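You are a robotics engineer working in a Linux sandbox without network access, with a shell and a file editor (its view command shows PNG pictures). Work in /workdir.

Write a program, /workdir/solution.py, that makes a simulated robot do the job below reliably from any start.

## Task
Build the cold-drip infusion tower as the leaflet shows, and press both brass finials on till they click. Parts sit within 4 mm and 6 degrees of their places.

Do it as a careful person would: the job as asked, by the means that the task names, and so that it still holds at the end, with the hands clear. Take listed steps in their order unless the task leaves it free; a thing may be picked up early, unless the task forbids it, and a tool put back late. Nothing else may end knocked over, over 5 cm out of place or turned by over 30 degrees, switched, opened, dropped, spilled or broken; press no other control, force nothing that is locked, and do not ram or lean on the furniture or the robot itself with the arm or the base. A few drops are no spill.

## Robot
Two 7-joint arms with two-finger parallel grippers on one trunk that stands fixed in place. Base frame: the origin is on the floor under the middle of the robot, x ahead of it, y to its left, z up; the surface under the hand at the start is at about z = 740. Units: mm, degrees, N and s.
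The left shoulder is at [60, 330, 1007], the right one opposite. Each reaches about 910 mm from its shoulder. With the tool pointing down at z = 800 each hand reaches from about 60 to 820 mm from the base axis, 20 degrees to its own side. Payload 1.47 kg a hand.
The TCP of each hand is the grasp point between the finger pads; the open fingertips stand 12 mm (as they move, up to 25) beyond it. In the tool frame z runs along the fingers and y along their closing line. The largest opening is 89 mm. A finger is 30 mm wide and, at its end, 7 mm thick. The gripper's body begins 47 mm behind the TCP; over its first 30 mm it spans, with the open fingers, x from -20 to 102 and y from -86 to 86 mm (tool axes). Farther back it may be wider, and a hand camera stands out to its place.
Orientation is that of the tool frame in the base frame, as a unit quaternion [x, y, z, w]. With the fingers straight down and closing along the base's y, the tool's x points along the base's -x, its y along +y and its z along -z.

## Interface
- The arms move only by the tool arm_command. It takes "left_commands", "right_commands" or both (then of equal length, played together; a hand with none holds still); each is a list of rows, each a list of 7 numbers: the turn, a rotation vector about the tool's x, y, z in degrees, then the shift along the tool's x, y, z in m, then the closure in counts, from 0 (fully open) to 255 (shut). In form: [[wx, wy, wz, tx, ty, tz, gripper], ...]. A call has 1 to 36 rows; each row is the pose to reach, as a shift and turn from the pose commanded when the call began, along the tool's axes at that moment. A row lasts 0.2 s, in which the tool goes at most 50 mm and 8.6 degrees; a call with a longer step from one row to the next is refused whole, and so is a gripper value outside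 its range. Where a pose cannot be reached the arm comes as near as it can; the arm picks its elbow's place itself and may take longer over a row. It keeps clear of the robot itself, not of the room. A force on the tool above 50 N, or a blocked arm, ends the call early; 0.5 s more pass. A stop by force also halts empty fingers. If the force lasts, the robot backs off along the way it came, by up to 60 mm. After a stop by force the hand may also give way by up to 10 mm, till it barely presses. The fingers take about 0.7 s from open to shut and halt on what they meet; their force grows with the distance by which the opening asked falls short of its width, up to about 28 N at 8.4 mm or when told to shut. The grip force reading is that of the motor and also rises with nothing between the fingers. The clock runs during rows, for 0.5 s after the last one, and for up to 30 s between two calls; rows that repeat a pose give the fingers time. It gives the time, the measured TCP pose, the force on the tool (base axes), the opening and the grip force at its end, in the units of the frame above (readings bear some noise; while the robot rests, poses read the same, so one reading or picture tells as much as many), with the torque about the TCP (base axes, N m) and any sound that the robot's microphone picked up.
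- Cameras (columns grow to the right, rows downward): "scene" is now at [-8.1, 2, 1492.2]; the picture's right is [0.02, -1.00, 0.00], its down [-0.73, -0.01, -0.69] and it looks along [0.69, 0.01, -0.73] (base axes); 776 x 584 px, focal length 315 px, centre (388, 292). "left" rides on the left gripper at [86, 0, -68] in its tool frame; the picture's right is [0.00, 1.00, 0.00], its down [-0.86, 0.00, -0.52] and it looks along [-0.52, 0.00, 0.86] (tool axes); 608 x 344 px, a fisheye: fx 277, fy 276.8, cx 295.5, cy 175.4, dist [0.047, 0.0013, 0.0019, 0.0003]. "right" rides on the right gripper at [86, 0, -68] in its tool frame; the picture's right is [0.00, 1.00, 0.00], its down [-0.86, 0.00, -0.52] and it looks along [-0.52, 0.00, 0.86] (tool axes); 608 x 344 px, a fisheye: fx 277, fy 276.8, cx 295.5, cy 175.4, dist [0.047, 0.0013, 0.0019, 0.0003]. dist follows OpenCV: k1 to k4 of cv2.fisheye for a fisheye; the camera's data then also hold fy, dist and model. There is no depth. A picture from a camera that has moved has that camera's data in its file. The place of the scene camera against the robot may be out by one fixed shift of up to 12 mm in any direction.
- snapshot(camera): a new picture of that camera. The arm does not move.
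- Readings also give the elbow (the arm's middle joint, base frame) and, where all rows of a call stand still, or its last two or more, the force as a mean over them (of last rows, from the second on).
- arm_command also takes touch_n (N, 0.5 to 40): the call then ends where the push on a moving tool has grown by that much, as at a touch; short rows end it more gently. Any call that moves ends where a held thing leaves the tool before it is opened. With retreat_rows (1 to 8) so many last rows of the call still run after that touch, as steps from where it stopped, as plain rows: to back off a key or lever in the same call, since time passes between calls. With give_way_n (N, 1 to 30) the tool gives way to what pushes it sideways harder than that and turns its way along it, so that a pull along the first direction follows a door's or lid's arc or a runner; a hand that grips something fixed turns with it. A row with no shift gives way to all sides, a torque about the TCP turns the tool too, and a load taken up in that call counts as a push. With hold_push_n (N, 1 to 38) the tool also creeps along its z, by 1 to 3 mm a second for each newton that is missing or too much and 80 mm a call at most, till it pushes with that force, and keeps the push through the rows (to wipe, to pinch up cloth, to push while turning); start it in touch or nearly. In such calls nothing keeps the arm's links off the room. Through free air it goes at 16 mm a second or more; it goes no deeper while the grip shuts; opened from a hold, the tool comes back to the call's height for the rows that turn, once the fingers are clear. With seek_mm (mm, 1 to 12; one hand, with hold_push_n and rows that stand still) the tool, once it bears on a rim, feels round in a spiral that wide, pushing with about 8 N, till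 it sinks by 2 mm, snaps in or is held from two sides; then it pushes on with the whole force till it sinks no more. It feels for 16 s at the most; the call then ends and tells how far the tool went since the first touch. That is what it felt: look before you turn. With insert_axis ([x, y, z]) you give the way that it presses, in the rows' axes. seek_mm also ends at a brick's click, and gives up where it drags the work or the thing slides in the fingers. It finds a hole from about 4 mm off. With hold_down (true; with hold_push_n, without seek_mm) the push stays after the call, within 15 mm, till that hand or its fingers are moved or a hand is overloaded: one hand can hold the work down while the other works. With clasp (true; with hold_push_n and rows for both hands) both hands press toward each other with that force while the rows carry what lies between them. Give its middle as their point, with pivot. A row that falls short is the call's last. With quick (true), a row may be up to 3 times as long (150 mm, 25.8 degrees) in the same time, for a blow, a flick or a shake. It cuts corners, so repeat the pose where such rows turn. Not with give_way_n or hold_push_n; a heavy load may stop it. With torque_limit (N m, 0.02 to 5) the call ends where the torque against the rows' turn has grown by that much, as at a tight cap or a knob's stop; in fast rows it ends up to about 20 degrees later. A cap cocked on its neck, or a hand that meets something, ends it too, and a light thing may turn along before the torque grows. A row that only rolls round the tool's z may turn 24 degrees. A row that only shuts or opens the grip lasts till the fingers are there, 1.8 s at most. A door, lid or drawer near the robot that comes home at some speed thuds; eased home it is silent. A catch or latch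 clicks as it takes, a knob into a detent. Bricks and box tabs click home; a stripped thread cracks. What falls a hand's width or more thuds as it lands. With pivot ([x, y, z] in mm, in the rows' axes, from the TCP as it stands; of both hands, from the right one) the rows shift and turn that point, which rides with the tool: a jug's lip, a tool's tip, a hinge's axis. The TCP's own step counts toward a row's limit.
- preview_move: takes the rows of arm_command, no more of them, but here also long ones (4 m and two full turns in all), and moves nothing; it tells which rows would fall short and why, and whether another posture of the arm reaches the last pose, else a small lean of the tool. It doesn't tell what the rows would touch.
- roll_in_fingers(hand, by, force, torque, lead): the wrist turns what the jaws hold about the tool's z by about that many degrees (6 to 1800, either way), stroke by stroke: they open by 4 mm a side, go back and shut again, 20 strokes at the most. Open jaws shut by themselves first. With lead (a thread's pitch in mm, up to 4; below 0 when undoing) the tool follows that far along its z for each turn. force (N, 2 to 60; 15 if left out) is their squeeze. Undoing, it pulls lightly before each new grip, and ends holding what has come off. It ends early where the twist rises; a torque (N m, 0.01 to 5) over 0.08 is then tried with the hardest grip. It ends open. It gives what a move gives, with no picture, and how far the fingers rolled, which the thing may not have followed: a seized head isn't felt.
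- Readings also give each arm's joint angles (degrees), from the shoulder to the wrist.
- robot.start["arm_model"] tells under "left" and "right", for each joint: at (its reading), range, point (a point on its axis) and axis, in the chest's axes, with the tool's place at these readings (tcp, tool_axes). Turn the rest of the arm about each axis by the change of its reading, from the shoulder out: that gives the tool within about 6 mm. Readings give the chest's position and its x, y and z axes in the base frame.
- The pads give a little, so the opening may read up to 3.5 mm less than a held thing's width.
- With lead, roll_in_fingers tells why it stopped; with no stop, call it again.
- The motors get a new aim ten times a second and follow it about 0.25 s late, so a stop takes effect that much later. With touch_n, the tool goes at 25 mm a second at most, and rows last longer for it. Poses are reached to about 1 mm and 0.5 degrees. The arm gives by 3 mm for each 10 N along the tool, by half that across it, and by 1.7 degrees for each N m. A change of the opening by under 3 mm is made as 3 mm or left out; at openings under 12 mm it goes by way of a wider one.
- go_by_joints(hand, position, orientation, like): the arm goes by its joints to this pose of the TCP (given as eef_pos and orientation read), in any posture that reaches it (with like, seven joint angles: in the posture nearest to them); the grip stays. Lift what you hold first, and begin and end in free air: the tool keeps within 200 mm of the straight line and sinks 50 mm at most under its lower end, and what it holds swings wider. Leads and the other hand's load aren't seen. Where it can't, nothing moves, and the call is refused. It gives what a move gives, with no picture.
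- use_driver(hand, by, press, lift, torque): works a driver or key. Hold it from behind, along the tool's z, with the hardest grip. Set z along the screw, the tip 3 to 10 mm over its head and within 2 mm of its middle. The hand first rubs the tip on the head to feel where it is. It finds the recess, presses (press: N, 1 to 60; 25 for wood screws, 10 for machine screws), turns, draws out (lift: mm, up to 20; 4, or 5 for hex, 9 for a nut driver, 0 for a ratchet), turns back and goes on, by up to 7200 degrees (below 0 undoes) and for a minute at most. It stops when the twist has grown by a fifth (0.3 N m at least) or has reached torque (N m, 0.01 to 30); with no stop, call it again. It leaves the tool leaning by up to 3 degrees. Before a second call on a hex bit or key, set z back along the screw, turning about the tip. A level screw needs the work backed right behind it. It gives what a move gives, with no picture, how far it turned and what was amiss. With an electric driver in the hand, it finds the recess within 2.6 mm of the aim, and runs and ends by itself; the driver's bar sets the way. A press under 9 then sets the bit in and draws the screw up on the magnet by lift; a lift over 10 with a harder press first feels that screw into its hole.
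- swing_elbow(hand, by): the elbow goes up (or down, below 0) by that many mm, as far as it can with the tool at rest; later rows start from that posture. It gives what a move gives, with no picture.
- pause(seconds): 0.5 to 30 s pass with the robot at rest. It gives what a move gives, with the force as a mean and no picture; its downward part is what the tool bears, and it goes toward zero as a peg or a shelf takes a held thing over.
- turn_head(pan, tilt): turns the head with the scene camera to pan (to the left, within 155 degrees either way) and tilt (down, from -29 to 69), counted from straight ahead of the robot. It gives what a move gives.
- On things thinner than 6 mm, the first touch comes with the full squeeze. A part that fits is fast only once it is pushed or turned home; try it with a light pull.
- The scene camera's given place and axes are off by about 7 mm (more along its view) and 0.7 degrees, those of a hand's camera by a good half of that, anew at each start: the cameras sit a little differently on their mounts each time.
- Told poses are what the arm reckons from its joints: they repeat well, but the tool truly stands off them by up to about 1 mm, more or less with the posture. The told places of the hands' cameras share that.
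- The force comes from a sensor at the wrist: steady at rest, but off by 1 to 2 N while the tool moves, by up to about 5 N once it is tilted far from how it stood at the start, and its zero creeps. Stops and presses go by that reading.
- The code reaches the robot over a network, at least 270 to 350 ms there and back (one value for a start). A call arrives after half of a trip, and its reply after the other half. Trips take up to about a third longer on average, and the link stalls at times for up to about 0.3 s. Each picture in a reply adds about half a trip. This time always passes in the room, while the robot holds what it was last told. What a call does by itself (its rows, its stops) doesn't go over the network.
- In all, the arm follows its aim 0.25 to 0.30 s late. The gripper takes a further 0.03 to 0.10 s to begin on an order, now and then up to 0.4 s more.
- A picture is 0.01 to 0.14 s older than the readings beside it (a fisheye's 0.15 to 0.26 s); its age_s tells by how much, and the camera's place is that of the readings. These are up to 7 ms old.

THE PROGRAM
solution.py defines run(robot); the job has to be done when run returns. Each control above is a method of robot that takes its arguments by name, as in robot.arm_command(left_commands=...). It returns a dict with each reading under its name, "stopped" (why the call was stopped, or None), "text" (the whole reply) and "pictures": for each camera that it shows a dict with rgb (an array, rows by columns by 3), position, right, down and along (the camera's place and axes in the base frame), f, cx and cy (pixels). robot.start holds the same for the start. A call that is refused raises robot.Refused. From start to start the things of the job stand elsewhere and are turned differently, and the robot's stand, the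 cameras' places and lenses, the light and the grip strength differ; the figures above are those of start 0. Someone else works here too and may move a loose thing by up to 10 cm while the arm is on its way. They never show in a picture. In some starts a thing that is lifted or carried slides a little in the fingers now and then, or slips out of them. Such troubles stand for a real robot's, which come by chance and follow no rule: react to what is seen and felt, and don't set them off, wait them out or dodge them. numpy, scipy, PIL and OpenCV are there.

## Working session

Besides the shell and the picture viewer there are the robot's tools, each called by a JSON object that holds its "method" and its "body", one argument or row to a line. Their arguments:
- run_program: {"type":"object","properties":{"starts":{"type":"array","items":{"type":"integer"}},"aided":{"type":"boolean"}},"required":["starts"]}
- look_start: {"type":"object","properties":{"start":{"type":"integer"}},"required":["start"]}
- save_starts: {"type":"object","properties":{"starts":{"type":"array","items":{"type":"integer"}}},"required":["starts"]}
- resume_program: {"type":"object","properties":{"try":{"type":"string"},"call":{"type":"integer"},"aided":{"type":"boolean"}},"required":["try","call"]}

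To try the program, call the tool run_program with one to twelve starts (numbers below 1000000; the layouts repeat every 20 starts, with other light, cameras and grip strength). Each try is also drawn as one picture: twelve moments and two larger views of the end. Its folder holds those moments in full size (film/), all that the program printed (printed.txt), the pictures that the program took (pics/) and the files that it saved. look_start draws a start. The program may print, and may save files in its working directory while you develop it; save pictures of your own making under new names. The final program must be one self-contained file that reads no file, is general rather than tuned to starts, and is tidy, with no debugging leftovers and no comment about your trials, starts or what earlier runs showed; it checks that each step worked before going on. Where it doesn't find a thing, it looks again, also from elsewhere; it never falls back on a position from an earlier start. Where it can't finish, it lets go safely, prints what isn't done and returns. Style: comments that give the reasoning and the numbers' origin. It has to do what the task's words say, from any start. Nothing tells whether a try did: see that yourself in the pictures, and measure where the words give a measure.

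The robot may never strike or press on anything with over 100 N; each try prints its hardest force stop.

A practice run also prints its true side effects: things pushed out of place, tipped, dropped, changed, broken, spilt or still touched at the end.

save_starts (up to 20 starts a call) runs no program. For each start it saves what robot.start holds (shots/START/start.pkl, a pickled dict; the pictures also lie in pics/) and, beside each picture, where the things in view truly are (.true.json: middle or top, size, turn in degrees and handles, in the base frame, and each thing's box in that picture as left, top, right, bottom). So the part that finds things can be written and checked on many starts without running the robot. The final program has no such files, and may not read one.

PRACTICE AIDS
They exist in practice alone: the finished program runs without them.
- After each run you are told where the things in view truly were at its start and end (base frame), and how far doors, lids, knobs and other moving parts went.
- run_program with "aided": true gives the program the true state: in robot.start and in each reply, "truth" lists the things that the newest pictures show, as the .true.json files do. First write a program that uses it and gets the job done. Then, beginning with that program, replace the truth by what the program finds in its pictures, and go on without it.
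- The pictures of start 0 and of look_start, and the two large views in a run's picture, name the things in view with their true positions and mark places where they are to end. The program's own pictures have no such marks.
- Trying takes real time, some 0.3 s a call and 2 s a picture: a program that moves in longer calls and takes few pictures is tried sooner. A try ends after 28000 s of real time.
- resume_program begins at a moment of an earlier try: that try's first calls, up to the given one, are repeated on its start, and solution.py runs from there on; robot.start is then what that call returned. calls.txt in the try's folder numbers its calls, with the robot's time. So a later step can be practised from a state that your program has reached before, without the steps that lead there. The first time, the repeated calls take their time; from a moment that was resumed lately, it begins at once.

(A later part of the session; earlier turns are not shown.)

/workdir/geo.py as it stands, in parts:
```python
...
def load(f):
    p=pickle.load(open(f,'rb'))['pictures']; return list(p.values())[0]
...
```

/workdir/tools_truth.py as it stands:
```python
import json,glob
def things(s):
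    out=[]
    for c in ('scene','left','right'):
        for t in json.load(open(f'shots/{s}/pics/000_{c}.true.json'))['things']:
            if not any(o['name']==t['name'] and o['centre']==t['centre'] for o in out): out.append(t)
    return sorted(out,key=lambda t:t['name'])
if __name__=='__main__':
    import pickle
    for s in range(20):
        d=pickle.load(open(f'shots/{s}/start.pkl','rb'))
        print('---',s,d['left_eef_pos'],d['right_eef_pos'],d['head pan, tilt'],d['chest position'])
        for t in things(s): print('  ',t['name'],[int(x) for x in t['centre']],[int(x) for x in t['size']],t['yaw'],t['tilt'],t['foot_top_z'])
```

View /workdir/v/a.png

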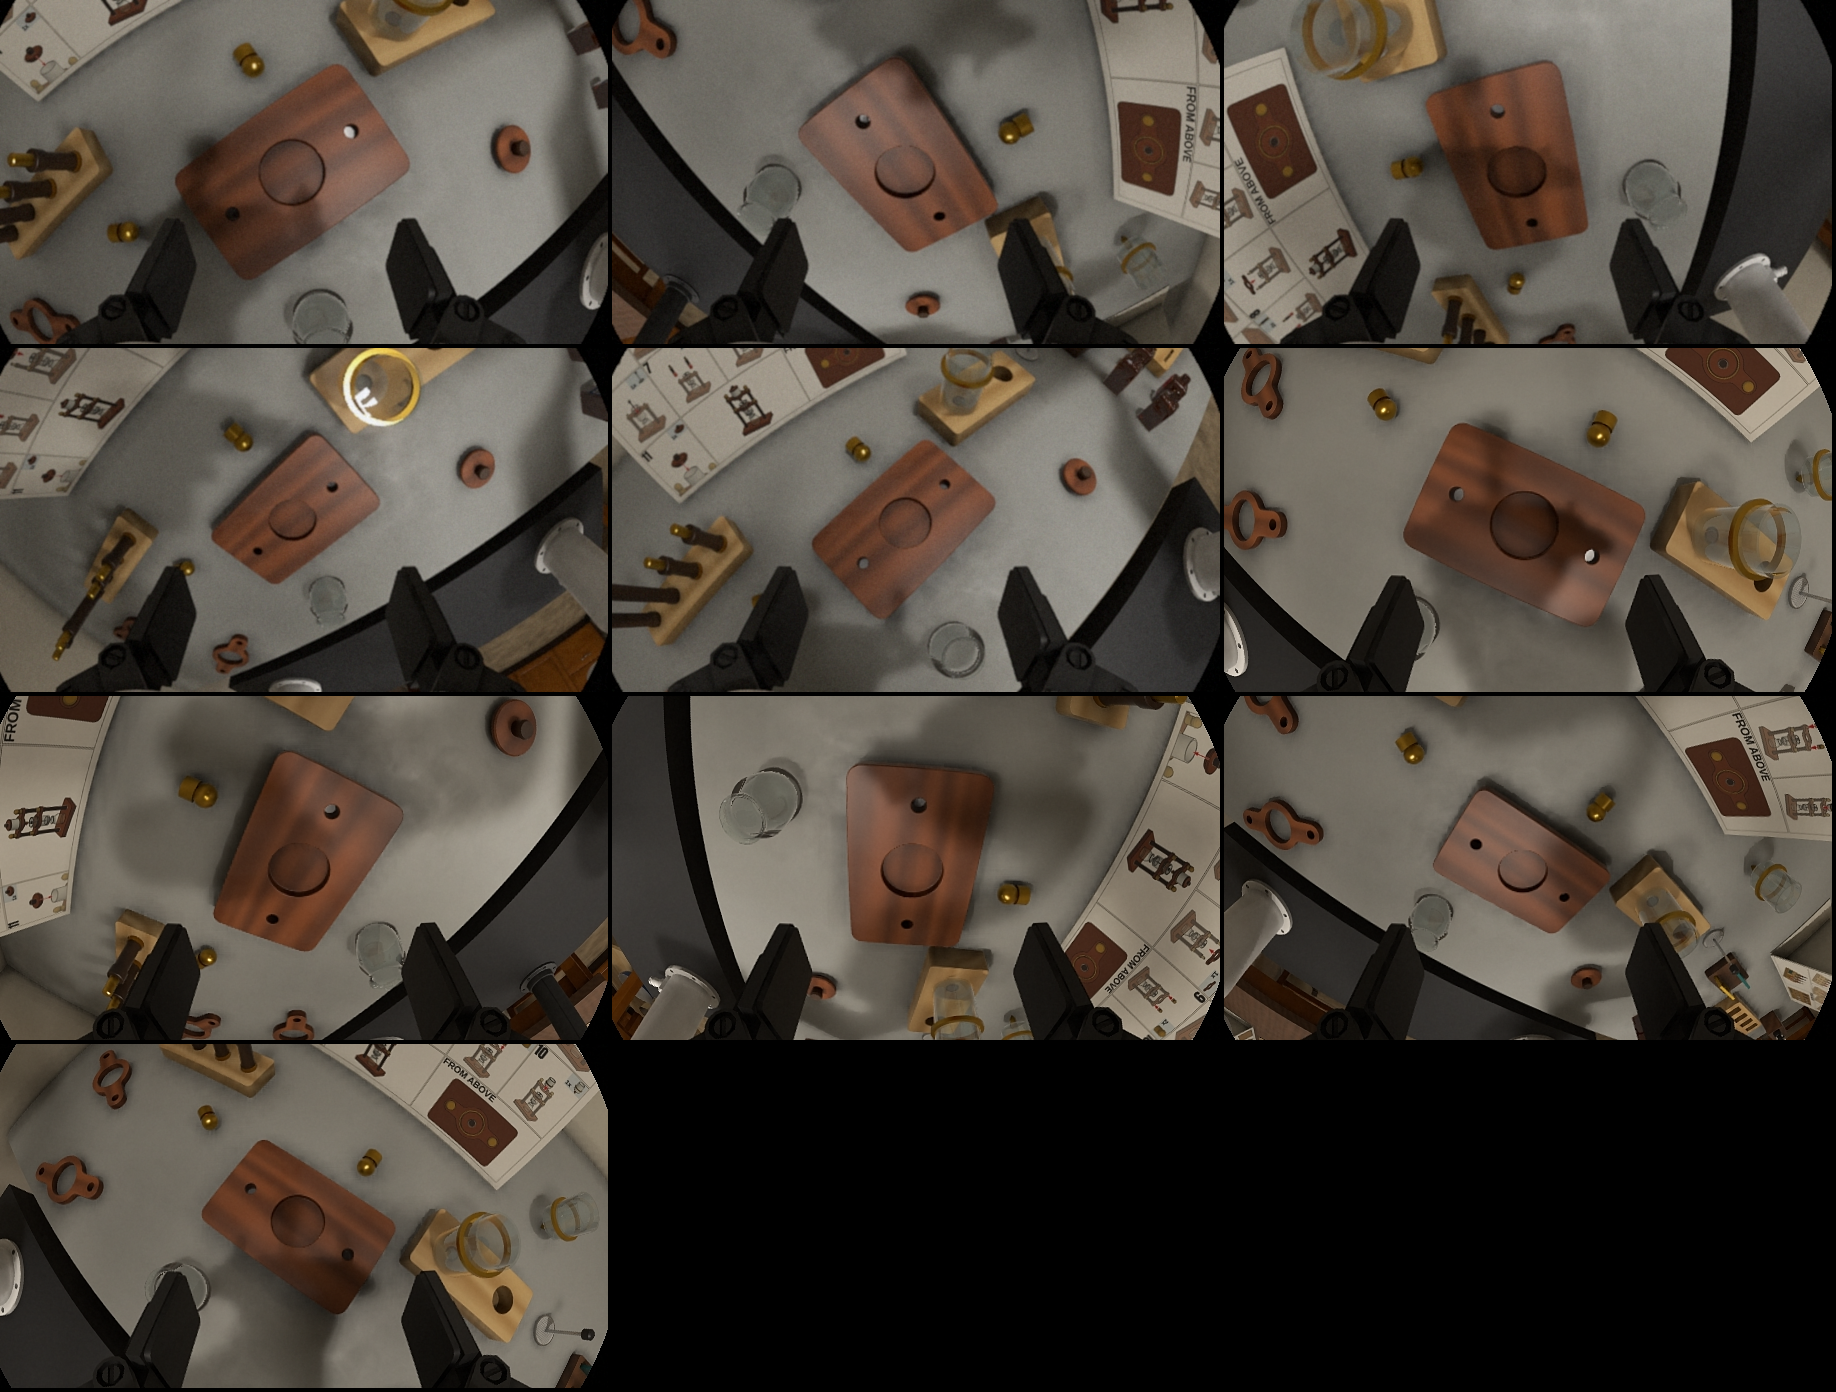

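View /workdir/v/b.png

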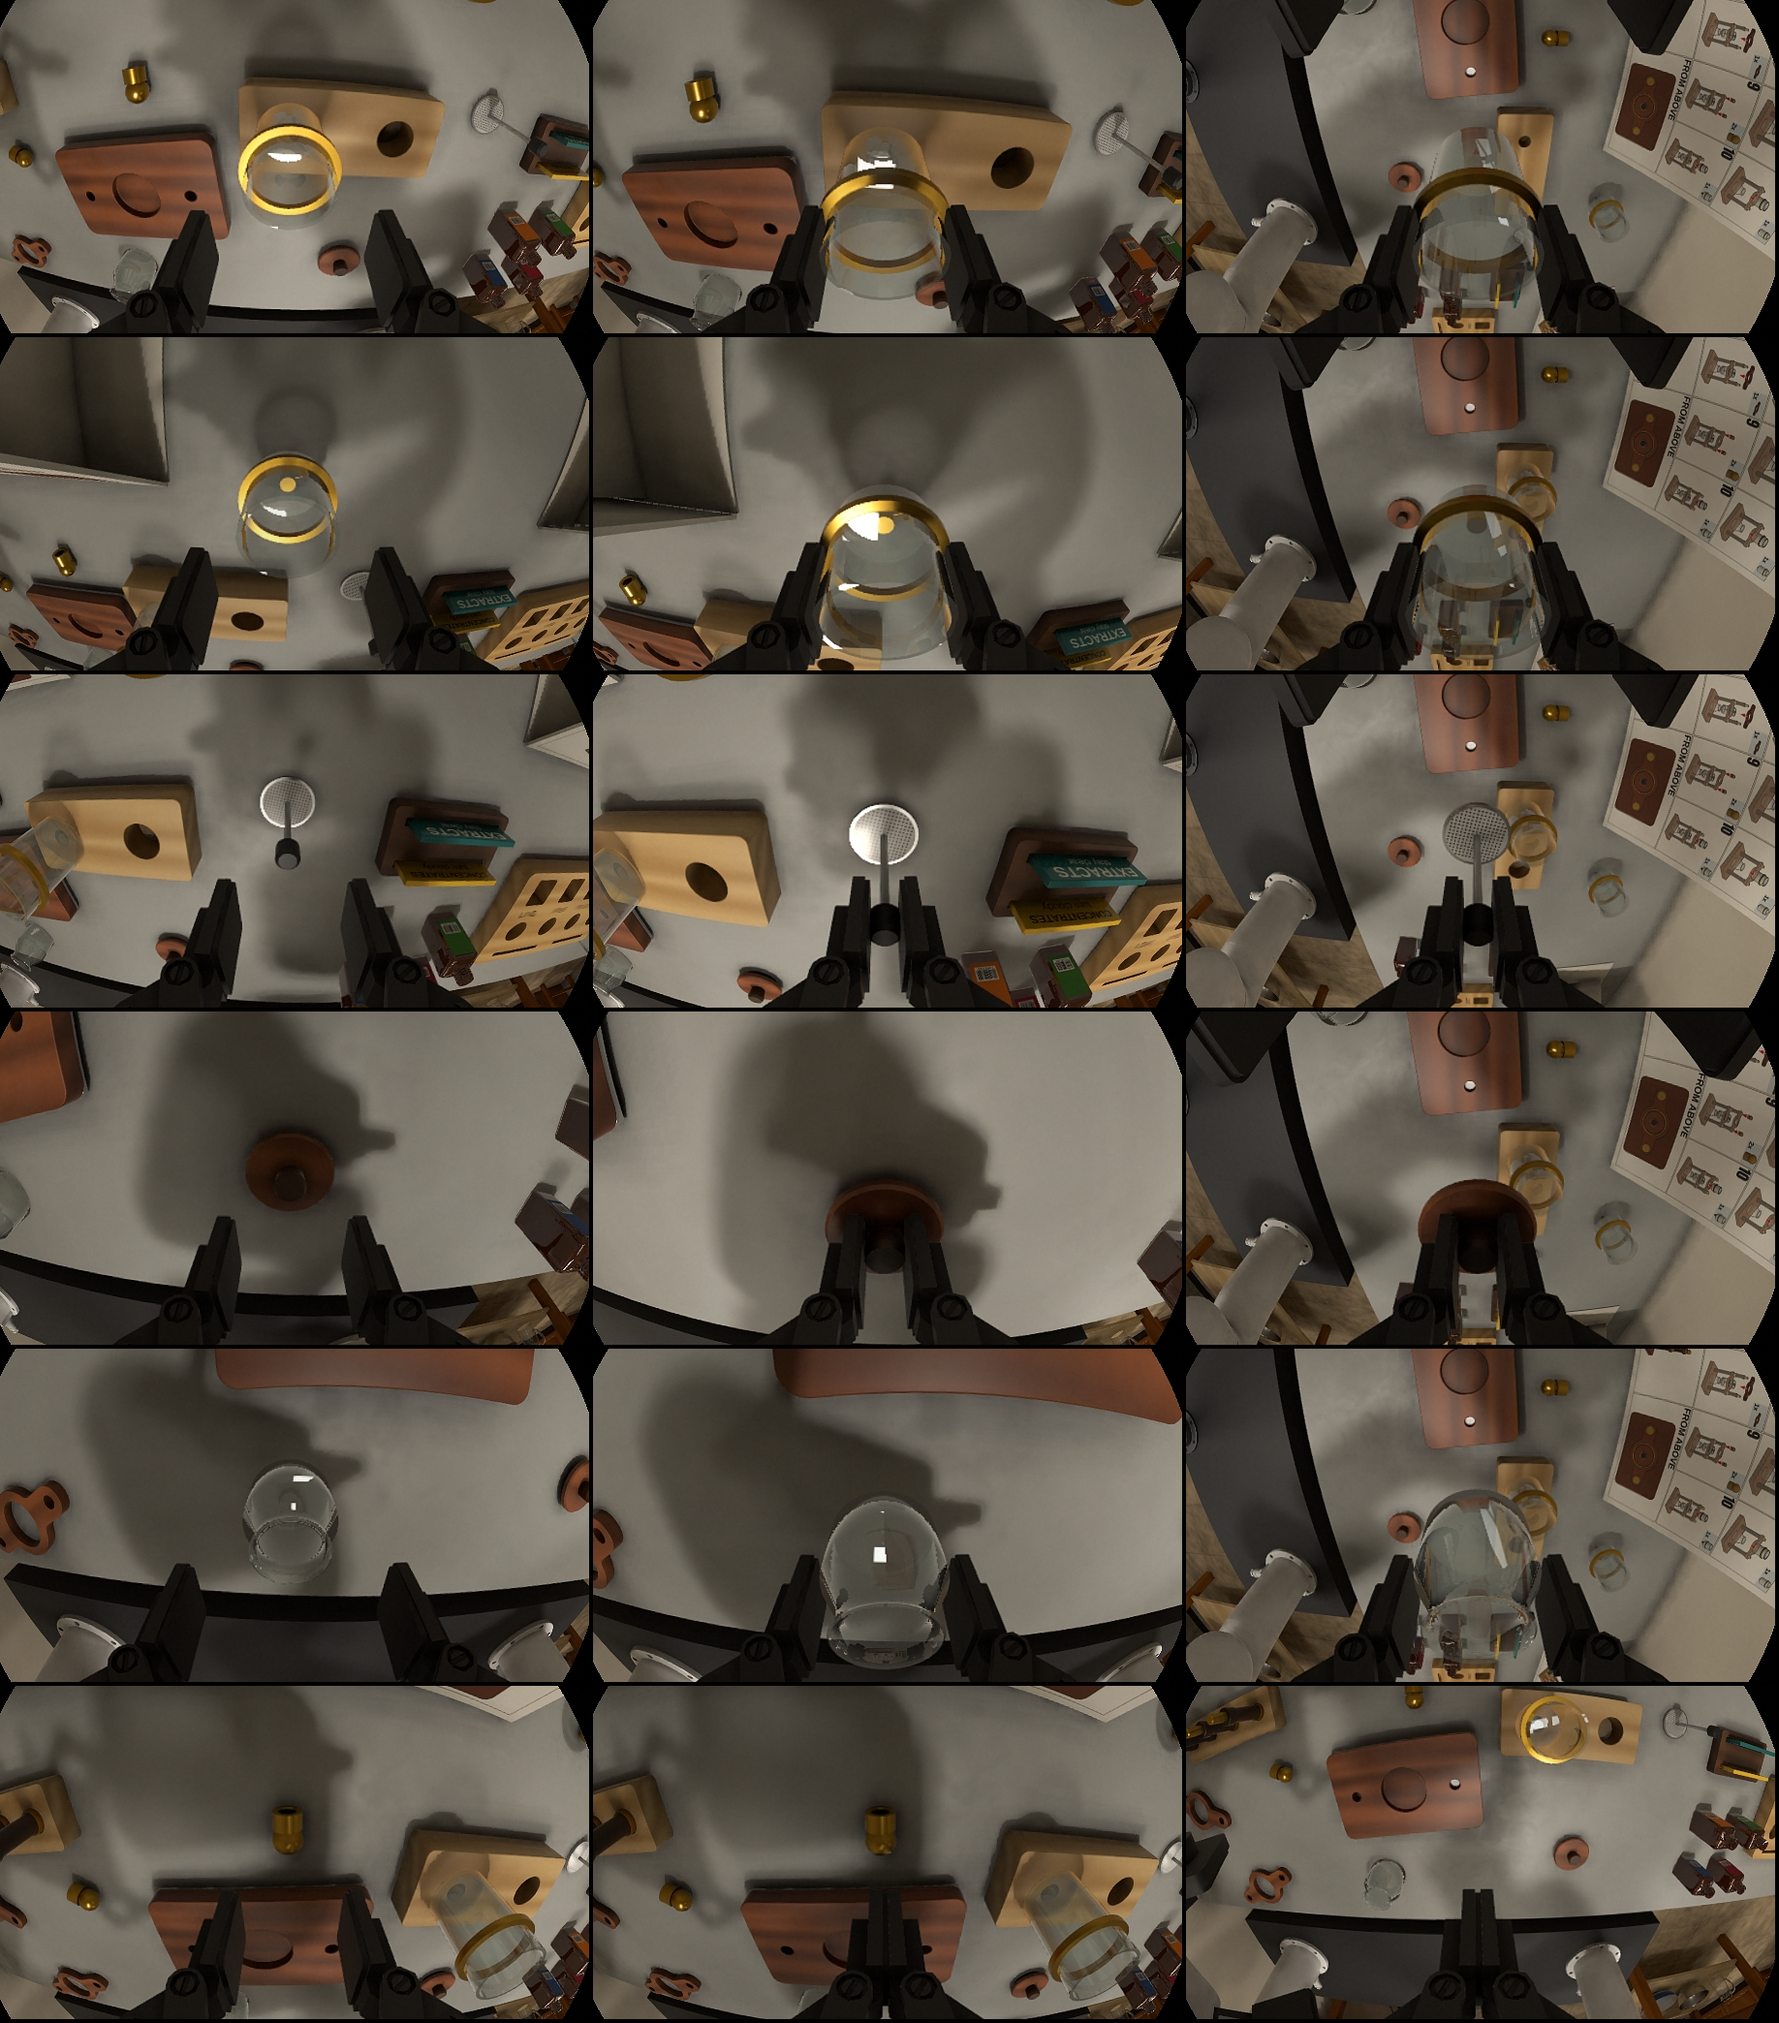

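```bash
cd /workdir
python3 -c "
import pickle,numpy as np
from tools_truth import things
d=pickle.load(open('shots/0/start.pkl','rb'))
print(d['arm_model']['left']); print(d['arm_model']['right']['range'],d['arm_model']['right']['axis'])
print({k:v for k,v in d['pictures']['left'].items() if k!='rgb'})
for s in range(20):
    d=pickle.load(open(f'shots/{s}/start.pkl','rb'))
    T=things(s); b=[t for t in T if t['name']=='tower base'][0]
    f=lambda v:' '.join(f'{x:.0f}' for x in v)
    print(s,'L',f(d['left_eef_pos']),'|',f(d['left_joint angles']),'| ey',f(d['left_elbow'][1:2]),'R',f(d['right_eef_pos']),'|',f(d['right_joint angles'][2::4]),'base',f(b['centre'][:2]),b['yaw'],'fin',[ (f(t['centre'][:2]),int(t['yaw']-90)%360) for t in T if 'finial' in t['name']])
"
```

```text
{'at': [23.07, -25.51, -6.2, 128.7, -2.75, 76.7, -161.99], 'range': [[-175.0, 175.0], [-116.0, 118.0], [-175.0, 175.0], [-3.0, 181.0], [-175.0, 175.0], [-95.0, 178.0], [-175.0, 175.0]], 'point': [[60.0, 330.0, 0.0], [60.0, 330.0, 0.0], [-56.1, 379.4, 264.4], [-10.5, 366.2, 286.9], [324.4, 260.6, 283.4], [324.4, 260.6, 283.4], [396.6, 237.0, 186.4]], 'axis': [[0.0, 0.0, -1.0], [0.3919, 0.92, 0.0], [0.3962, -0.1688, -0.9025], [0.2999, 0.9528, -0.0465], [-0.925, 0.3024, 0.2301], [0.3107, 0.9505, 0.0002], [0.0, -0.0002, 1.0]], 'slides': [False, False, False, False, False, False, False], 'tcp': [396.6, 237.1, 36.6], 'tool_axes': [[-1.0, 0.0016, 0.0], [0.0016, 1.0, 0.0002], [0.0, 0.0002, -1.0]]}
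[[-175.0, 175.0], [-116.0, 118.0], [-175.0, 175.0], [-3.0, 181.0], [-175.0, 175.0], [-95.0, 178.0], [-175.0, 175.0]] [[0.0, 0.0, 1.0], [-0.6649, 0.7469, 0.0], [-0.0934, -0.0832, 0.9921], [-0.4825, 0.8755, 0.028], [0.8007, 0.4538, -0.3912], [-0.4922, 0.8705, 0.0022], [0.0011, 0.0032, -1.0]]
{'position': array([ 309.6,  237.1, 1111. ]), 'right': array([0.0025, 1.    , 0.0016]), 'down': array([ 0.8558, -0.003 ,  0.5173]), 'along': array([ 5.173e-01,  1.000e-04, -8.558e-01]), 'f': 277.0, 'cx': 295.5, 'cy': 175.4, 'fy': 276.8, 'dist': array([0.047 , 0.0013, 0.0019, 0.0003]), 'model': 'fisheye', 'age_s': 0.187}
0 L 397 237 1044 | 23 -26 -6 129 -3 77 -162 | ey 366 R 446 -123 995 | -13 -150 base 564 -40 -88.0 fin [('406 -27', 108), ('559 135', 80)]
1 L 357 161 1094 | 59 -29 -22 121 -10 86 -140 | ey 424 R 366 -140 1084 | -22 -139 base 577 -6 -85.0 fin [('443 110', 270), ('682 36', 289)]
2 L 435 158 1014 | 40 -13 -14 122 -3 70 -153 | ey 350 R 422 -190 1032 | -49 -139 base 502 -28 99.0 fin [('375 -303', 67), ('390 61', 231)]
3 L 389 250 1054 | 75 -43 -43 127 -28 87 -138 | ey 505 R 458 -66 997 | 4 -146 base 557 48 179.0 fin [('401 102', 193), ('395 -64', 260)]
4 L 387 253 1059 | 50 -32 -27 128 -14 82 -152 | ey 435 R 450 -108 1008 | -0 -150 base 587 76 -160.0 fin [('338 -31', 344), ('400 -169', 89)]
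5 L 448 115 988 | 26 -6 3 120 0 66 -151 | ey 317 R 432 -274 1060 | -54 -138 base 484 -26 -91.0 fin [('462 -191', 34), ('588 -102', 242)]
6 L 386 255 1094 | 44 -31 -23 122 -12 87 -155 | ey 420 R 387 -60 1069 | 2 -141 base 594 10 -92.0 fin [('461 -99', 7), ('608 -134', 316)]
7 L 429 173 1073 | 39 -16 -14 115 -4 80 -154 | ey 359 R 404 -224 1034 | -46 -138 base 688 -40 -5.0 fin [('686 -179', 170), ('476 -134', 180)]
8 L 395 242 1082 | 23 -26 -6 123 -3 83 -163 | ey 366 R 447 -120 1034 | -13 -150 base 496 31 2.0 fin [('358 -24', 351), ('409 -128', 116)]
9 L 386 255 1054 | 15 -28 -2 129 -1 79 -166 | ey 356 R 596 -234 994 | 86 -141 base 487 -15 147.0 fin [('296 2', 139), ('288 -173', 321)]
10 L 400 354 1052 | -63 -41 42 127 26 86 150 | ey 169 R 457 -71 1046 | 4 -147 base 439 17 -85.0 fin [('473 200', 248), ('552 -2', 183)]
11 L 402 229 1050 | 37 -25 -16 126 -7 78 -157 | ey 388 R 375 -110 1093 | -12 -142 base 535 132 -177.0 fin [('509 -26', 331), ('481 240', 105)]
12 L 440 143 1015 | 40 -11 -13 120 -2 70 -152 | ey 341 R 498 -277 991 | -67 -158 base 403 -29 -88.0 fin [('360 -170', 53), ('506 -30', 127)]
13 L 421 295 1053 | 28 -24 -19 125 -8 78 -167 | ey 380 R 432 -166 1041 | -50 -140 base 618 10 -90.0 fin [('513 -106', 140), ('713 -102', 329)]
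14 L 470 254 1010 | 40 -13 -27 122 -6 70 -164 | ey 361 R 424 -185 1056 | -48 -139 base 528 6 -74.0 fin [('406 -131', 162), ('573 -251', 273)]
15 L 449 112 1037 | 27 -6 2 112 0 74 -151 | ey 320 R 424 -184 1072 | -48 -139 base 582 -52 86.0 fin [('393 -104', 98), ('443 -191', 95)]
16 L 550 325 1018 | -102 -30 87 104 30 79 158 | ey 202 R 457 -71 988 | 4 -147 base 373 -41 178.0 fin [('406 62', 281), ('640 -120', 213)]
17 L 399 234 1094 | 22 -24 -5 120 -2 85 -162 | ey 362 R 448 -116 988 | -3 -151 base 688 -56 -56.0 fin [('445 95', 232), ('456 -309', 86)]
18 L 433 163 1000 | 39 -13 -14 125 -3 68 -153 | ey 351 R 496 -358 991 | -71 -159 base 562 -112 175.0 fin [('478 -236', 237), ('703 -146', 325)]
19 L 394 244 1054 | 71 -39 -42 126 -25 85 -141 | ey 486 R 388 -51 1076 | 4 -140 base 518 29 -37.0 fin [('544 189', 200), ('361 26', 111)]
```

```bash
mkdir -p /workdir/src && cd /workdir && cat > src/a_base.py <<'E'
"""Builds the cold-drip infusion tower.

The hand cameras survey the table and are calibrated on the tower's base. Each
part is then found by its colours, measured by its edges, picked up with a grasp
that suits both ends of its way, measured again in the fingers, set down by feel
and checked. Units: mm, degrees, N. Poses are 4x4 matrices in the base frame.
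"""
import itertools

import cv2
import numpy as np
from scipy import ndimage
from scipy.spatial import cKDTree
from scipy.spatial.transform import Rotation

TABLE = 740.0  # height of the work surface, from the task
X, Y, Z = np.eye(3)
SIDE = {"left": 1, "right": -1}  # sign of y on each hand's own side


class Trouble(Exception):
    """A step went wrong in a way that a new look and a new attempt may mend."""


# ------------------------------------------------------------------ geometry

def shift(vector):
    pose = np.eye(4)
    pose[:3, 3] = vector
    return pose


def turn(vector):
    """Rotation about the origin by a rotation vector in degrees."""
    pose = np.eye(4)
    pose[:3, :3] = cv2.Rodrigues(np.radians(np.asarray(vector, float)))[0]
    return pose


def apply(pose, points):
    """Points carried by a pose; a stack of poses gives a stack of point sets."""
    return points @ np.swapaxes(pose[..., :3, :3], -1, -2) + pose[..., None, :3, 3]


def inverse(pose):
    return np.linalg.inv(pose)


def norm(vectors):
    return np.linalg.norm(vectors, axis=-1)


def unit(vectors):
    return vectors / np.maximum(norm(vectors), 1e-9)[..., None]


def angle(a, b):
    return np.degrees(np.arccos(np.clip(np.sum(unit(a) * unit(b), axis=-1), -1, 1)))


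def difference(a, b):
    """Pose b as seen from pose a: rotation vector in degrees, and shift."""
    step = inverse(a) @ b
    return Rotation.from_matrix(step[..., :3, :3]).as_rotvec(degrees=True), step[..., :3, 3]


def tool_pose(position, yaw, tilt=0.0):
    """Fingers down with the camera towards `yaw`, their tips swung `tilt` to that side."""
    return shift(position) @ turn(yaw * Z) @ turn(-tilt * Y) @ turn(180 * X)


def thin_out(points, cell):
    """Indices of one point in each cube of the given size."""
    return np.unique(np.round(points / cell), axis=0, return_index=True)[1]

E
cat > src/b_arm.py <<'E'

# ------------------------------------------------------------------ the arms

def fingertip(width):
    """How far the fingertips stand beyond the TCP.

    The fingers swing on 55 mm links; this gives the task's 12 mm when they are
    open and about 25 mm when they are nearly shut.
    """
    return np.sqrt(55 ** 2 - (width / 2 - 9) ** 2) - 30


def hand_spheres(width):
    """Spheres (x, y, z, radius) in the tool frame that cover a hand at this opening."""
    tip, half = fingertip(width), width / 2
    # A finger is 30 wide, 7 thick at its end and 13.5 behind that; its links bulge 41 out.
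    finger = [(x, half + 3.5, tip - 3.5, 4) for x in (-11.5, -4, 4, 11.5)]
    finger += [(x, half + 7, tip - back, 7) for x in (-9, 0, 9) for back in (14, 25, 36)]
    finger += [(0, half + 14, tip - 48, 14), (0, half + 26, tip - 64, 16), (0, half / 2 + 26, -72, 20)]
    body = [(0, -22, -72, 25), (0, 0, -72, 25), (0, 22, -72, 25), (0, -12, -108, 39), (0, 12, -108, 39),
            (0, 0, -145, 45), (0, 0, -190, 50), (97, 0, -68, 31), (62, 0, -98, 24)]
    return np.array([(x, s * y, z, r) for x, y, z, r in finger for s in (1, -1)] + body)


class Arm:
    """One arm: its kinematics, from the robot's own model, and its movements."""

    # The arm is planned with its elbow upright (third joint at 0). Within these
    # bounds, in degrees, the controller keeps that posture when it follows rows.
    LOW = np.array([-120, -75, -175, 5, -115, 8, -140])
    HIGH = np.array([120, 100, 175, 165, 115, 150, 140])

    def __init__(self, robot, name):
        self.robot, self.name = robot, name
        self.reading = robot.start
        self.closure = 0
        model = robot.start["arm_model"][name]
        chest = shift(robot.start["chest position"])
        chest[:3, :3] = np.transpose(robot.start["chest axes"])
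        self.zero = np.array(model["at"], float)
        self.pivots = apply(chest, np.array(model["point"], float))
        self.axes = unit(np.array(model["axis"]) @ chest[:3, :3].T)
        tool = shift(model["tcp"])
        tool[:3, :3] = Rotation.from_matrix(np.transpose(model["tool_axes"])).as_matrix()
        self.tool = chest @ tool

    def read(self, what):
        return np.array(self.reading[f"{self.name}_{what}"], float)

    @property
    def pose(self):
        pose = shift(self.read("eef_pos"))
        pose[:3, :3] = Rotation.from_quat(self.read("orientation")).as_matrix()
        return pose

    @property
    def joints(self):
        return self.read("joint angles")

    @property
    def width(self):
        return float(self.read("width"))

    def forward(self, joints):
        """Tool poses, and each joint's pivot and axis, for rows of joint angles."""
        angles = np.radians(np.atleast_2d(joints) - self.zero)
        chain = np.tile(np.eye(4), (len(angles), 1, 1))
        pivots, axes = [], []
        for pivot, axis, a in zip(self.pivots, self.axes, angles.T):
            pivots.append(chain[:, :3, :3] @ pivot + chain[:, :3, 3])
            axes.append(chain[:, :3, :3] @ axis)
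            cross = np.zeros((4, 4))
            cross[:3, :3] = np.cross(np.eye(3), axis)
            cross[:3, 3] = np.cross(pivot, axis)
            chain = chain @ (np.eye(4) + np.sin(a)[:, None, None] * cross
                             + (1 - np.cos(a))[:, None, None] * (cross @ cross))
        return chain @ self.tool, np.stack(pivots, 1), np.stack(axes, 1)

    def solve(self, poses, seeds=None):
        """Joint angles for a stack of tool poses, and which of them are reached."""
        if seeds is None:
            # Arm turned towards the wrist, and the hand rolled to its heading.
            wrist = poses[:, :3, 3] - 200 * poses[:, :3, 2] - self.pivots[0]
            azimuth = np.degrees(np.arctan2(wrist[:, 1], wrist[:, 0]))
            heading = np.degrees(np.arctan2(poses[:, 1, 0] + poses[:, 0, 1], poses[:, 0, 0] - poses[:, 1, 1]))
            sign = np.sign(self.axes[0, 2])
            seeds = np.tile([0.0, 5, 0, 105, 0, 70, 0], (len(poses), 1))
            seeds[:, 0] = sign * azimuth
            seeds[:, 6] = sign * ((azimuth - heading + 180) % 360 - 180)
        joints = np.clip(np.broadcast_to(seeds, (len(poses), 7)), self.LOW, self.HIGH)
        miss = np.full(len(poses), np.inf)
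        for _ in range(40):
            busy = miss > 0.2
            if not busy.any():
                break
            tool, pivots, axes = self.forward(joints[busy])
            spin = Rotation.from_matrix(poses[busy, :3, :3] @ np.swapaxes(tool[:, :3, :3], 1, 2))
            # A turn counts as the shift that it gives at the end of a 200 mm lever.
            error = np.hstack([poses[busy, :3, 3] - tool[:, :3, 3], 200 * spin.as_rotvec()])
            rates = np.concatenate([np.cross(axes, tool[:, None, :3, 3] - pivots), 200 * axes], 2)
            rates[:, 2] = 0
            damped = np.swapaxes(rates, 1, 2) @ rates + 60 * np.eye(6)
            step = np.degrees(rates @ np.linalg.solve(damped, error[..., None]))[..., 0]
            step *= 25 / np.maximum(abs(step).max(1, keepdims=True), 25)
            joints[busy] = np.clip(joints[busy] + step, self.LOW, self.HIGH)
            miss[busy] = norm(error)
        return joints, miss < 1

    def link_spheres(self, joints):
        """Centres and radii of spheres round the wrist, the forearm and the elbow.

        The joint housings stand out sideways, 115 mm at the elbow.
        """
        tool, pivots, _ = self.forward(joints)
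        elbow, wrist = pivots[:, 3], pivots[:, 5]
        centres = [tool[:, :3, 3] - 240 * tool[:, :3, 2]]
        centres += [wrist + (elbow - wrist) * k for k in (0, 0.25, 0.5, 0.75, 1)]
        return np.stack(centres, 1), np.array([65.0, 75, 75, 85, 105, 120])

    def command(self, poses, **options):
        """Sends tool poses as rows; returns the reason if the call was stopped."""
        turns, shifts = difference(self.pose, np.array(poses))
        rows = [[*w, *(t / 1000), self.closure] for w, t in zip(turns.tolist(), shifts)]
        self.reading = self.robot.arm_command(**{f"{self.name}_commands": rows}, **options)
        return self.reading["stopped"]

    def line(self, goal, step=30.0, **options):
        """Moves straight to a pose, `step` mm a row, and lets the tool settle there."""
        start = self.pose
        spin, move = difference(start, goal)
        count = int(min(33, np.ceil(max(norm(move) / step, norm(spin) / 5, 1e-6))))
        poses = [start @ shift(move * k) @ turn(spin * k) for k in np.arange(1, count + 1) / count]
        return self.command(poses + [goal], **options)

    def follow(self, waypoints, goal):
        """Moves the tool along the way that it takes between these postures, to the goal."""
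        poses = []
        for a, b in zip(waypoints, waypoints[1:]):
            fine = self.forward(np.linspace(a, b, 200))[0]
            spins, moves = difference(fine[:-1], fine[1:])
            # Well within a row's limits of 50 mm and 8.6 degrees.
            progress = np.cumsum(np.maximum(norm(moves) / 38, norm(spins) / 7))
            marks = np.linspace(0, progress[-1], int(progress[-1]) + 2)[1:]
            poses += list(fine[1:][np.searchsorted(progress, marks - 1e-9)])
        poses[-1:] = [goal] * 3
        for batch in np.array_split(np.array(poses), len(poses) // 34 + 1):
            stopped = self.command(batch)
            if stopped:
                raise Trouble(f"the {self.name} arm was {stopped}")

    def set_posture(self, pose):
        """Goes to a pose by the joints, ending with the elbow upright."""
        joints = self.solve(pose[None])[0][0]
        self.reading = self.robot.go_by_joints(
            hand=self.name, position=pose[:3, 3].tolist(), like=joints.tolist(),
            orientation=Rotation.from_matrix(pose[:3, :3]).as_quat().tolist())

    def set_width(self, width, rows=3):
        """Opens or shuts the fingers; the 255 counts span the 89 mm evenly."""
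        self.closure = int(np.clip(round((89 - width) / 89 * 255), 0, 255))
        if rows:
            self.command([self.pose] * rows)

E
cat > t1.py <<'E'
import pickle,sys,time
exec(open('src/a_base.py').read()+open('src/b_arm.py').read())
np.set_printoptions(precision=0,suppress=True,linewidth=200)
class Fake:
    def __init__(s,n): s.start=pickle.load(open(f'shots/{n}/start.pkl','rb'))
def tour(s):
    return [tool_pose([300,s*340,1150],0,15),tool_pose([400,s*70,1090],-s*170,-12),tool_pose([400,-s*10,1090],-s*170,-12),tool_pose([560,s*60,1080],-s*90,10),tool_pose([520,s*120,1080],s*50),tool_pose([560,s*250,1070],0,30),tool_pose([560,s*330,1070],0,30)]
for h in SIDE:
    a=Arm(Fake(0),h); t=time.time(); q,ok=a.solve(np.array(tour(SIDE[h]))); print(q,ok,time.time()-t); print(a.forward(q)[1][:,3])
    print(a.forward(a.joints)[0][0]-a.pose)
for n in range(20):
    f=Fake(n); o=[]
    for h in SIDE:
        a=Arm(f,h); q=a.solve(np.array(tour(SIDE[h])))[0][0]; Q=np.linspace(a.joints,q,30); T,P,_=a.forward(Q)
        o+=[T[0,2,3],T[:,2,3].min(),P[0,3,1],abs(P[:,3,1]).max(),T[:,0,3].max(),T[:,1,3].min(),T[:,1,3].max()]
    print(n,np.array(o))
E
python3 t1.py
```

```text
[[  -3.  -56.    0.  133.    1.   88.   -3.]
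 [  42.  -16.    0.  116.  -10.   73. -125.]
 [  50.   -5.    0.  104.  -11.   75. -118.]
 [  25.   15.    0.   82.    9.   80.  -67.]
 [  25.    5.    0.   92.    0.   83.   75.]
 [  11.  -16.    0.  127.   -8.   39.   16.]
 [  -0.  -17.    0.  129.    0.   38.   -0.]] [ True  True  True  True  True  True  True] 0.0050504207611083984
[[-152.  318. 1215.]
 [  37.  351. 1303.]
 [  78.  309. 1303.]
 [ 173.  278. 1277.]
 [ 133.  297. 1294.]
 [  33.  335. 1303.]
 [  24.  330. 1302.]]
[[ 0.  0.  0. -0.]
 [ 0. -0.  0.  0.]
 [-0.  0.  0. -0.]
 [ 0.  0.  0.  0.]]
[[  -3.  -56.    0.  133.    1.   88.   -3.]
 [  42.  -16.    0.  116.  -10.   73. -125.]
 [  50.   -5.    0.  104.  -11.   75. -118.]
 [  25.   15.    0.   82.    9.   80.  -67.]
 [  25.    5.    0.   92.   -0.   83.   75.]
 [  11.  -16.    0.  127.   -9.   39.   16.]
 [   0.  -17.    0.  129.   -0.   38.    0.]] [ True  True  True  True  True  True  True] 0.00455927848815918
[[-153. -318. 1215.]
 [  37. -351. 1303.]
 [  78. -309. 1303.]
 [ 173. -278. 1277.]
 [ 133. -297. 1294.]
 [  33. -335. 1303.]
 [  24. -330. 1302.]]
[[-0. -0.  0.  0.]
 [-0.  0. -0.  0.]
 [-0. -0.  0.  0.]
 [ 0.  0.  0.  0.]]
0 [1043. 1043.  366.  368.  397.  237.  340.  995.  995. -329.  372.  447. -340. -122.]
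1 [1095. 1095.  425.  431.  358.  160.  340. 1085. 1085. -409.  422.  367. -340. -140.]
2 [1014. 1014.  350.  376.  435.  159.  340. 1033. 1033. -448.  465.  422. -340. -190.]
3 [1054. 1054.  504.  505.  389.  250.  340.  998.  998. -300.  349.  458. -340.  -66.]
4 [1059. 1059.  435.  435.  387.  253.  340. 1008. 1008. -318.  354.  450. -340. -108.]
5 [ 988.  988.  317.  349.  448.  115.  340. 1060. 1060. -521.  525.  432. -344. -274.]
6 [1094. 1094.  420.  420.  386.  255.  340. 1069. 1069. -331.  364.  393. -340.  -60.]
7 [1073. 1073.  359.  379.  429.  173.  340. 1034. 1034. -482.  486.  404. -340. -224.]
8 [1082. 1082.  366.  368.  394.  242.  340. 1034. 1034. -331.  373.  447. -340. -119.]
9 [1055. 1055.  356.  356.  386.  255.  340.  994.  972. -455.  455.  596. -341. -231.]
10 [1053. 1053.  169.  318.  400.  330.  354. 1047. 1047. -304.  349.  457. -340.  -70.]
11 [1050. 1050.  388.  392.  402.  228.  340. 1093. 1093. -370.  392.  377. -340. -110.]
12 [1015. 1015.  341.  373.  440.  143.  340.  991.  991. -409.  446.  498. -343. -278.]
13 [1053. 1053.  380.  382.  421.  295.  340. 1041. 1041. -421.  452.  432. -340. -167.]
14 [1010. 1010.  361.  384.  470.  255.  340. 1056. 1056. -443.  463.  424. -340. -185.]
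15 [1037. 1037.  320.  351.  449.  112.  340. 1072. 1072. -440.  461.  424. -340. -184.]
16 [1018. 1018.  201.  318.  551.  307.  340.  988.  988. -301.  349.  458. -340.  -71.]
17 [1094. 1094.  362.  365.  399.  234.  340.  988.  988. -320.  357.  448. -340. -116.]
18 [1000. 1000.  351.  376.  433.  164.  340.  991.  991. -473.  483.  496. -373. -340.]
19 [1054. 1054.  486.  486.  393.  244.  340. 1076. 1076. -325.  360.  394. -340.  -51.]
```

```bash
cd /workdir && df -h . | tail -1 && du -sh runs && ls runs/010_start10/pics | head -8 && python3 -c "
from geo import *
a=load('runs/010_start10/cal_left0.pkl')['rgb']
import glob
for f in sorted(glob.glob('runs/010_start10/pics/*left.png'))[:3]:
    b=cv2.imread(f)[...,::-1]; print(f,abs(a.astype(int)-b).max())
"; ls -la runs/010_start10/pics | head -8; head -12 runs/010_start10/calls.txt
```

```text
/dev/vda        252G  1.6G   80G   2% /
121M	runs
000_left.json
000_left.png
000_right.json
000_right.png
000_scene.json
000_scene.png
007_left.json
007_left.png
runs/010_start10/pics/000_left.png 187
runs/010_start10/pics/007_left.png 0
runs/010_start10/pics/009_left.png 217
total 10676
drwxr-xr-x 2 agent agent   4096 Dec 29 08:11 .
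drwxr-xr-x 4 agent agent   4096 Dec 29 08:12 ..
-rw-r--r-- 1 agent agent    266 Jan  1  1970 000_left.json
-rw-r--r-- 1 agent agent 298548 Jan  1  1970 000_left.png
-rw-r--r-- 1 agent agent    267 Jan  1  1970 000_right.json
-rw-r--r-- 1 agent agent 275689 Jan  1  1970 000_right.png
-rw-r--r-- 1 agent agent    193 Jan  1  1970 000_scene.json
1 3.9 s go_by_joints
2 8.0 s go_by_joints
3 10.9 s arm_command
4 14.0 s arm_command
5 14.3 s snapshot
6 18.2 s arm_command
7 18.6 s snapshot
8 24.2 s arm_command
9 24.6 s snapshot
10 27.7 s arm_command
11 28.0 s snapshot
12 30.8 s arm_command
```

```bash
cd /workdir && cat > src/z_dev.py <<'E'


# ---- development harness (not part of the final file)
import pickle as _pk, traceback as _tb, time as _tm
class _Log:
    def __init__(s, robot):
        s._r = robot; s.start = robot.start; s.Refused = robot.Refused; s.calls = []; s.truth = {}
    def __getattr__(s, name):
        def call(**kw):
            try:
                out = getattr(s._r, name)(**kw)
            except s._r.Refused as e:
                s.calls.append((name, kw, 'REFUSED ' + str(e))); print('  [refused]', name, e); raise
            o = dict(out); o['pictures'] = {c: {k: v for k, v in p.items() if k != 'rgb'} for c, p in out.get('pictures', {}).items()}
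            s.calls.append((name, kw, o)); _DEV['n'] = len(s.calls)
            if out.get('truth'): _DEV['truth'] = out['truth']
            return out
        return call
_DEV = {'n': 0, 'truth': []}
_run = run
def run(robot):
    np.set_printoptions(precision=1, suppress=True, linewidth=200)
    log = _Log(robot); t = _tm.process_time()
    try:
        _run(log)
    except Exception:
        print(_tb.format_exc())
    finally:
        st = {k: v for k, v in robot.start.items() if k != 'pictures'}
        _pk.dump((st, log.calls), open('log.pkl', 'wb'))
        print('calls', len(log.calls), 'cpu', round(_tm.process_time() - t))
E
cat > ex7.py <<'E'
def tour(s):
    return [tool_pose([400,s*70,1090],-s*170,-12),tool_pose([400,-s*10,1090],-s*170,-12),tool_pose([560,s*60,1080],-s*90,10),tool_pose([520,s*120,1080],s*50),tool_pose([560,s*250,1070],0,30),tool_pose([560,s*330,1070],0,30),tool_pose([320,s*340,1150],0,20)]
def run(robot):
    arms={h:Arm(robot,h) for h in SIDE}
    arms['right'].set_posture(tour(-1)[-1]); arms['left'].set_posture(tour(1)[0])
    for h,a in arms.items():
        for i,T in enumerate(tour(SIDE[h])):
            if (h,i)!=('left',0): a.follow([a.joints,a.solve(T[None])[0][0]],T)
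            robot.snapshot(camera=h)
            if i in(1,6): print(h,i,a.joints.round(),a.read('elbow'),difference(T,a.pose))
E
cat src/a_base.py src/b_arm.py ex7.py src/z_dev.py > solution.py
```

```text
(no output)
```

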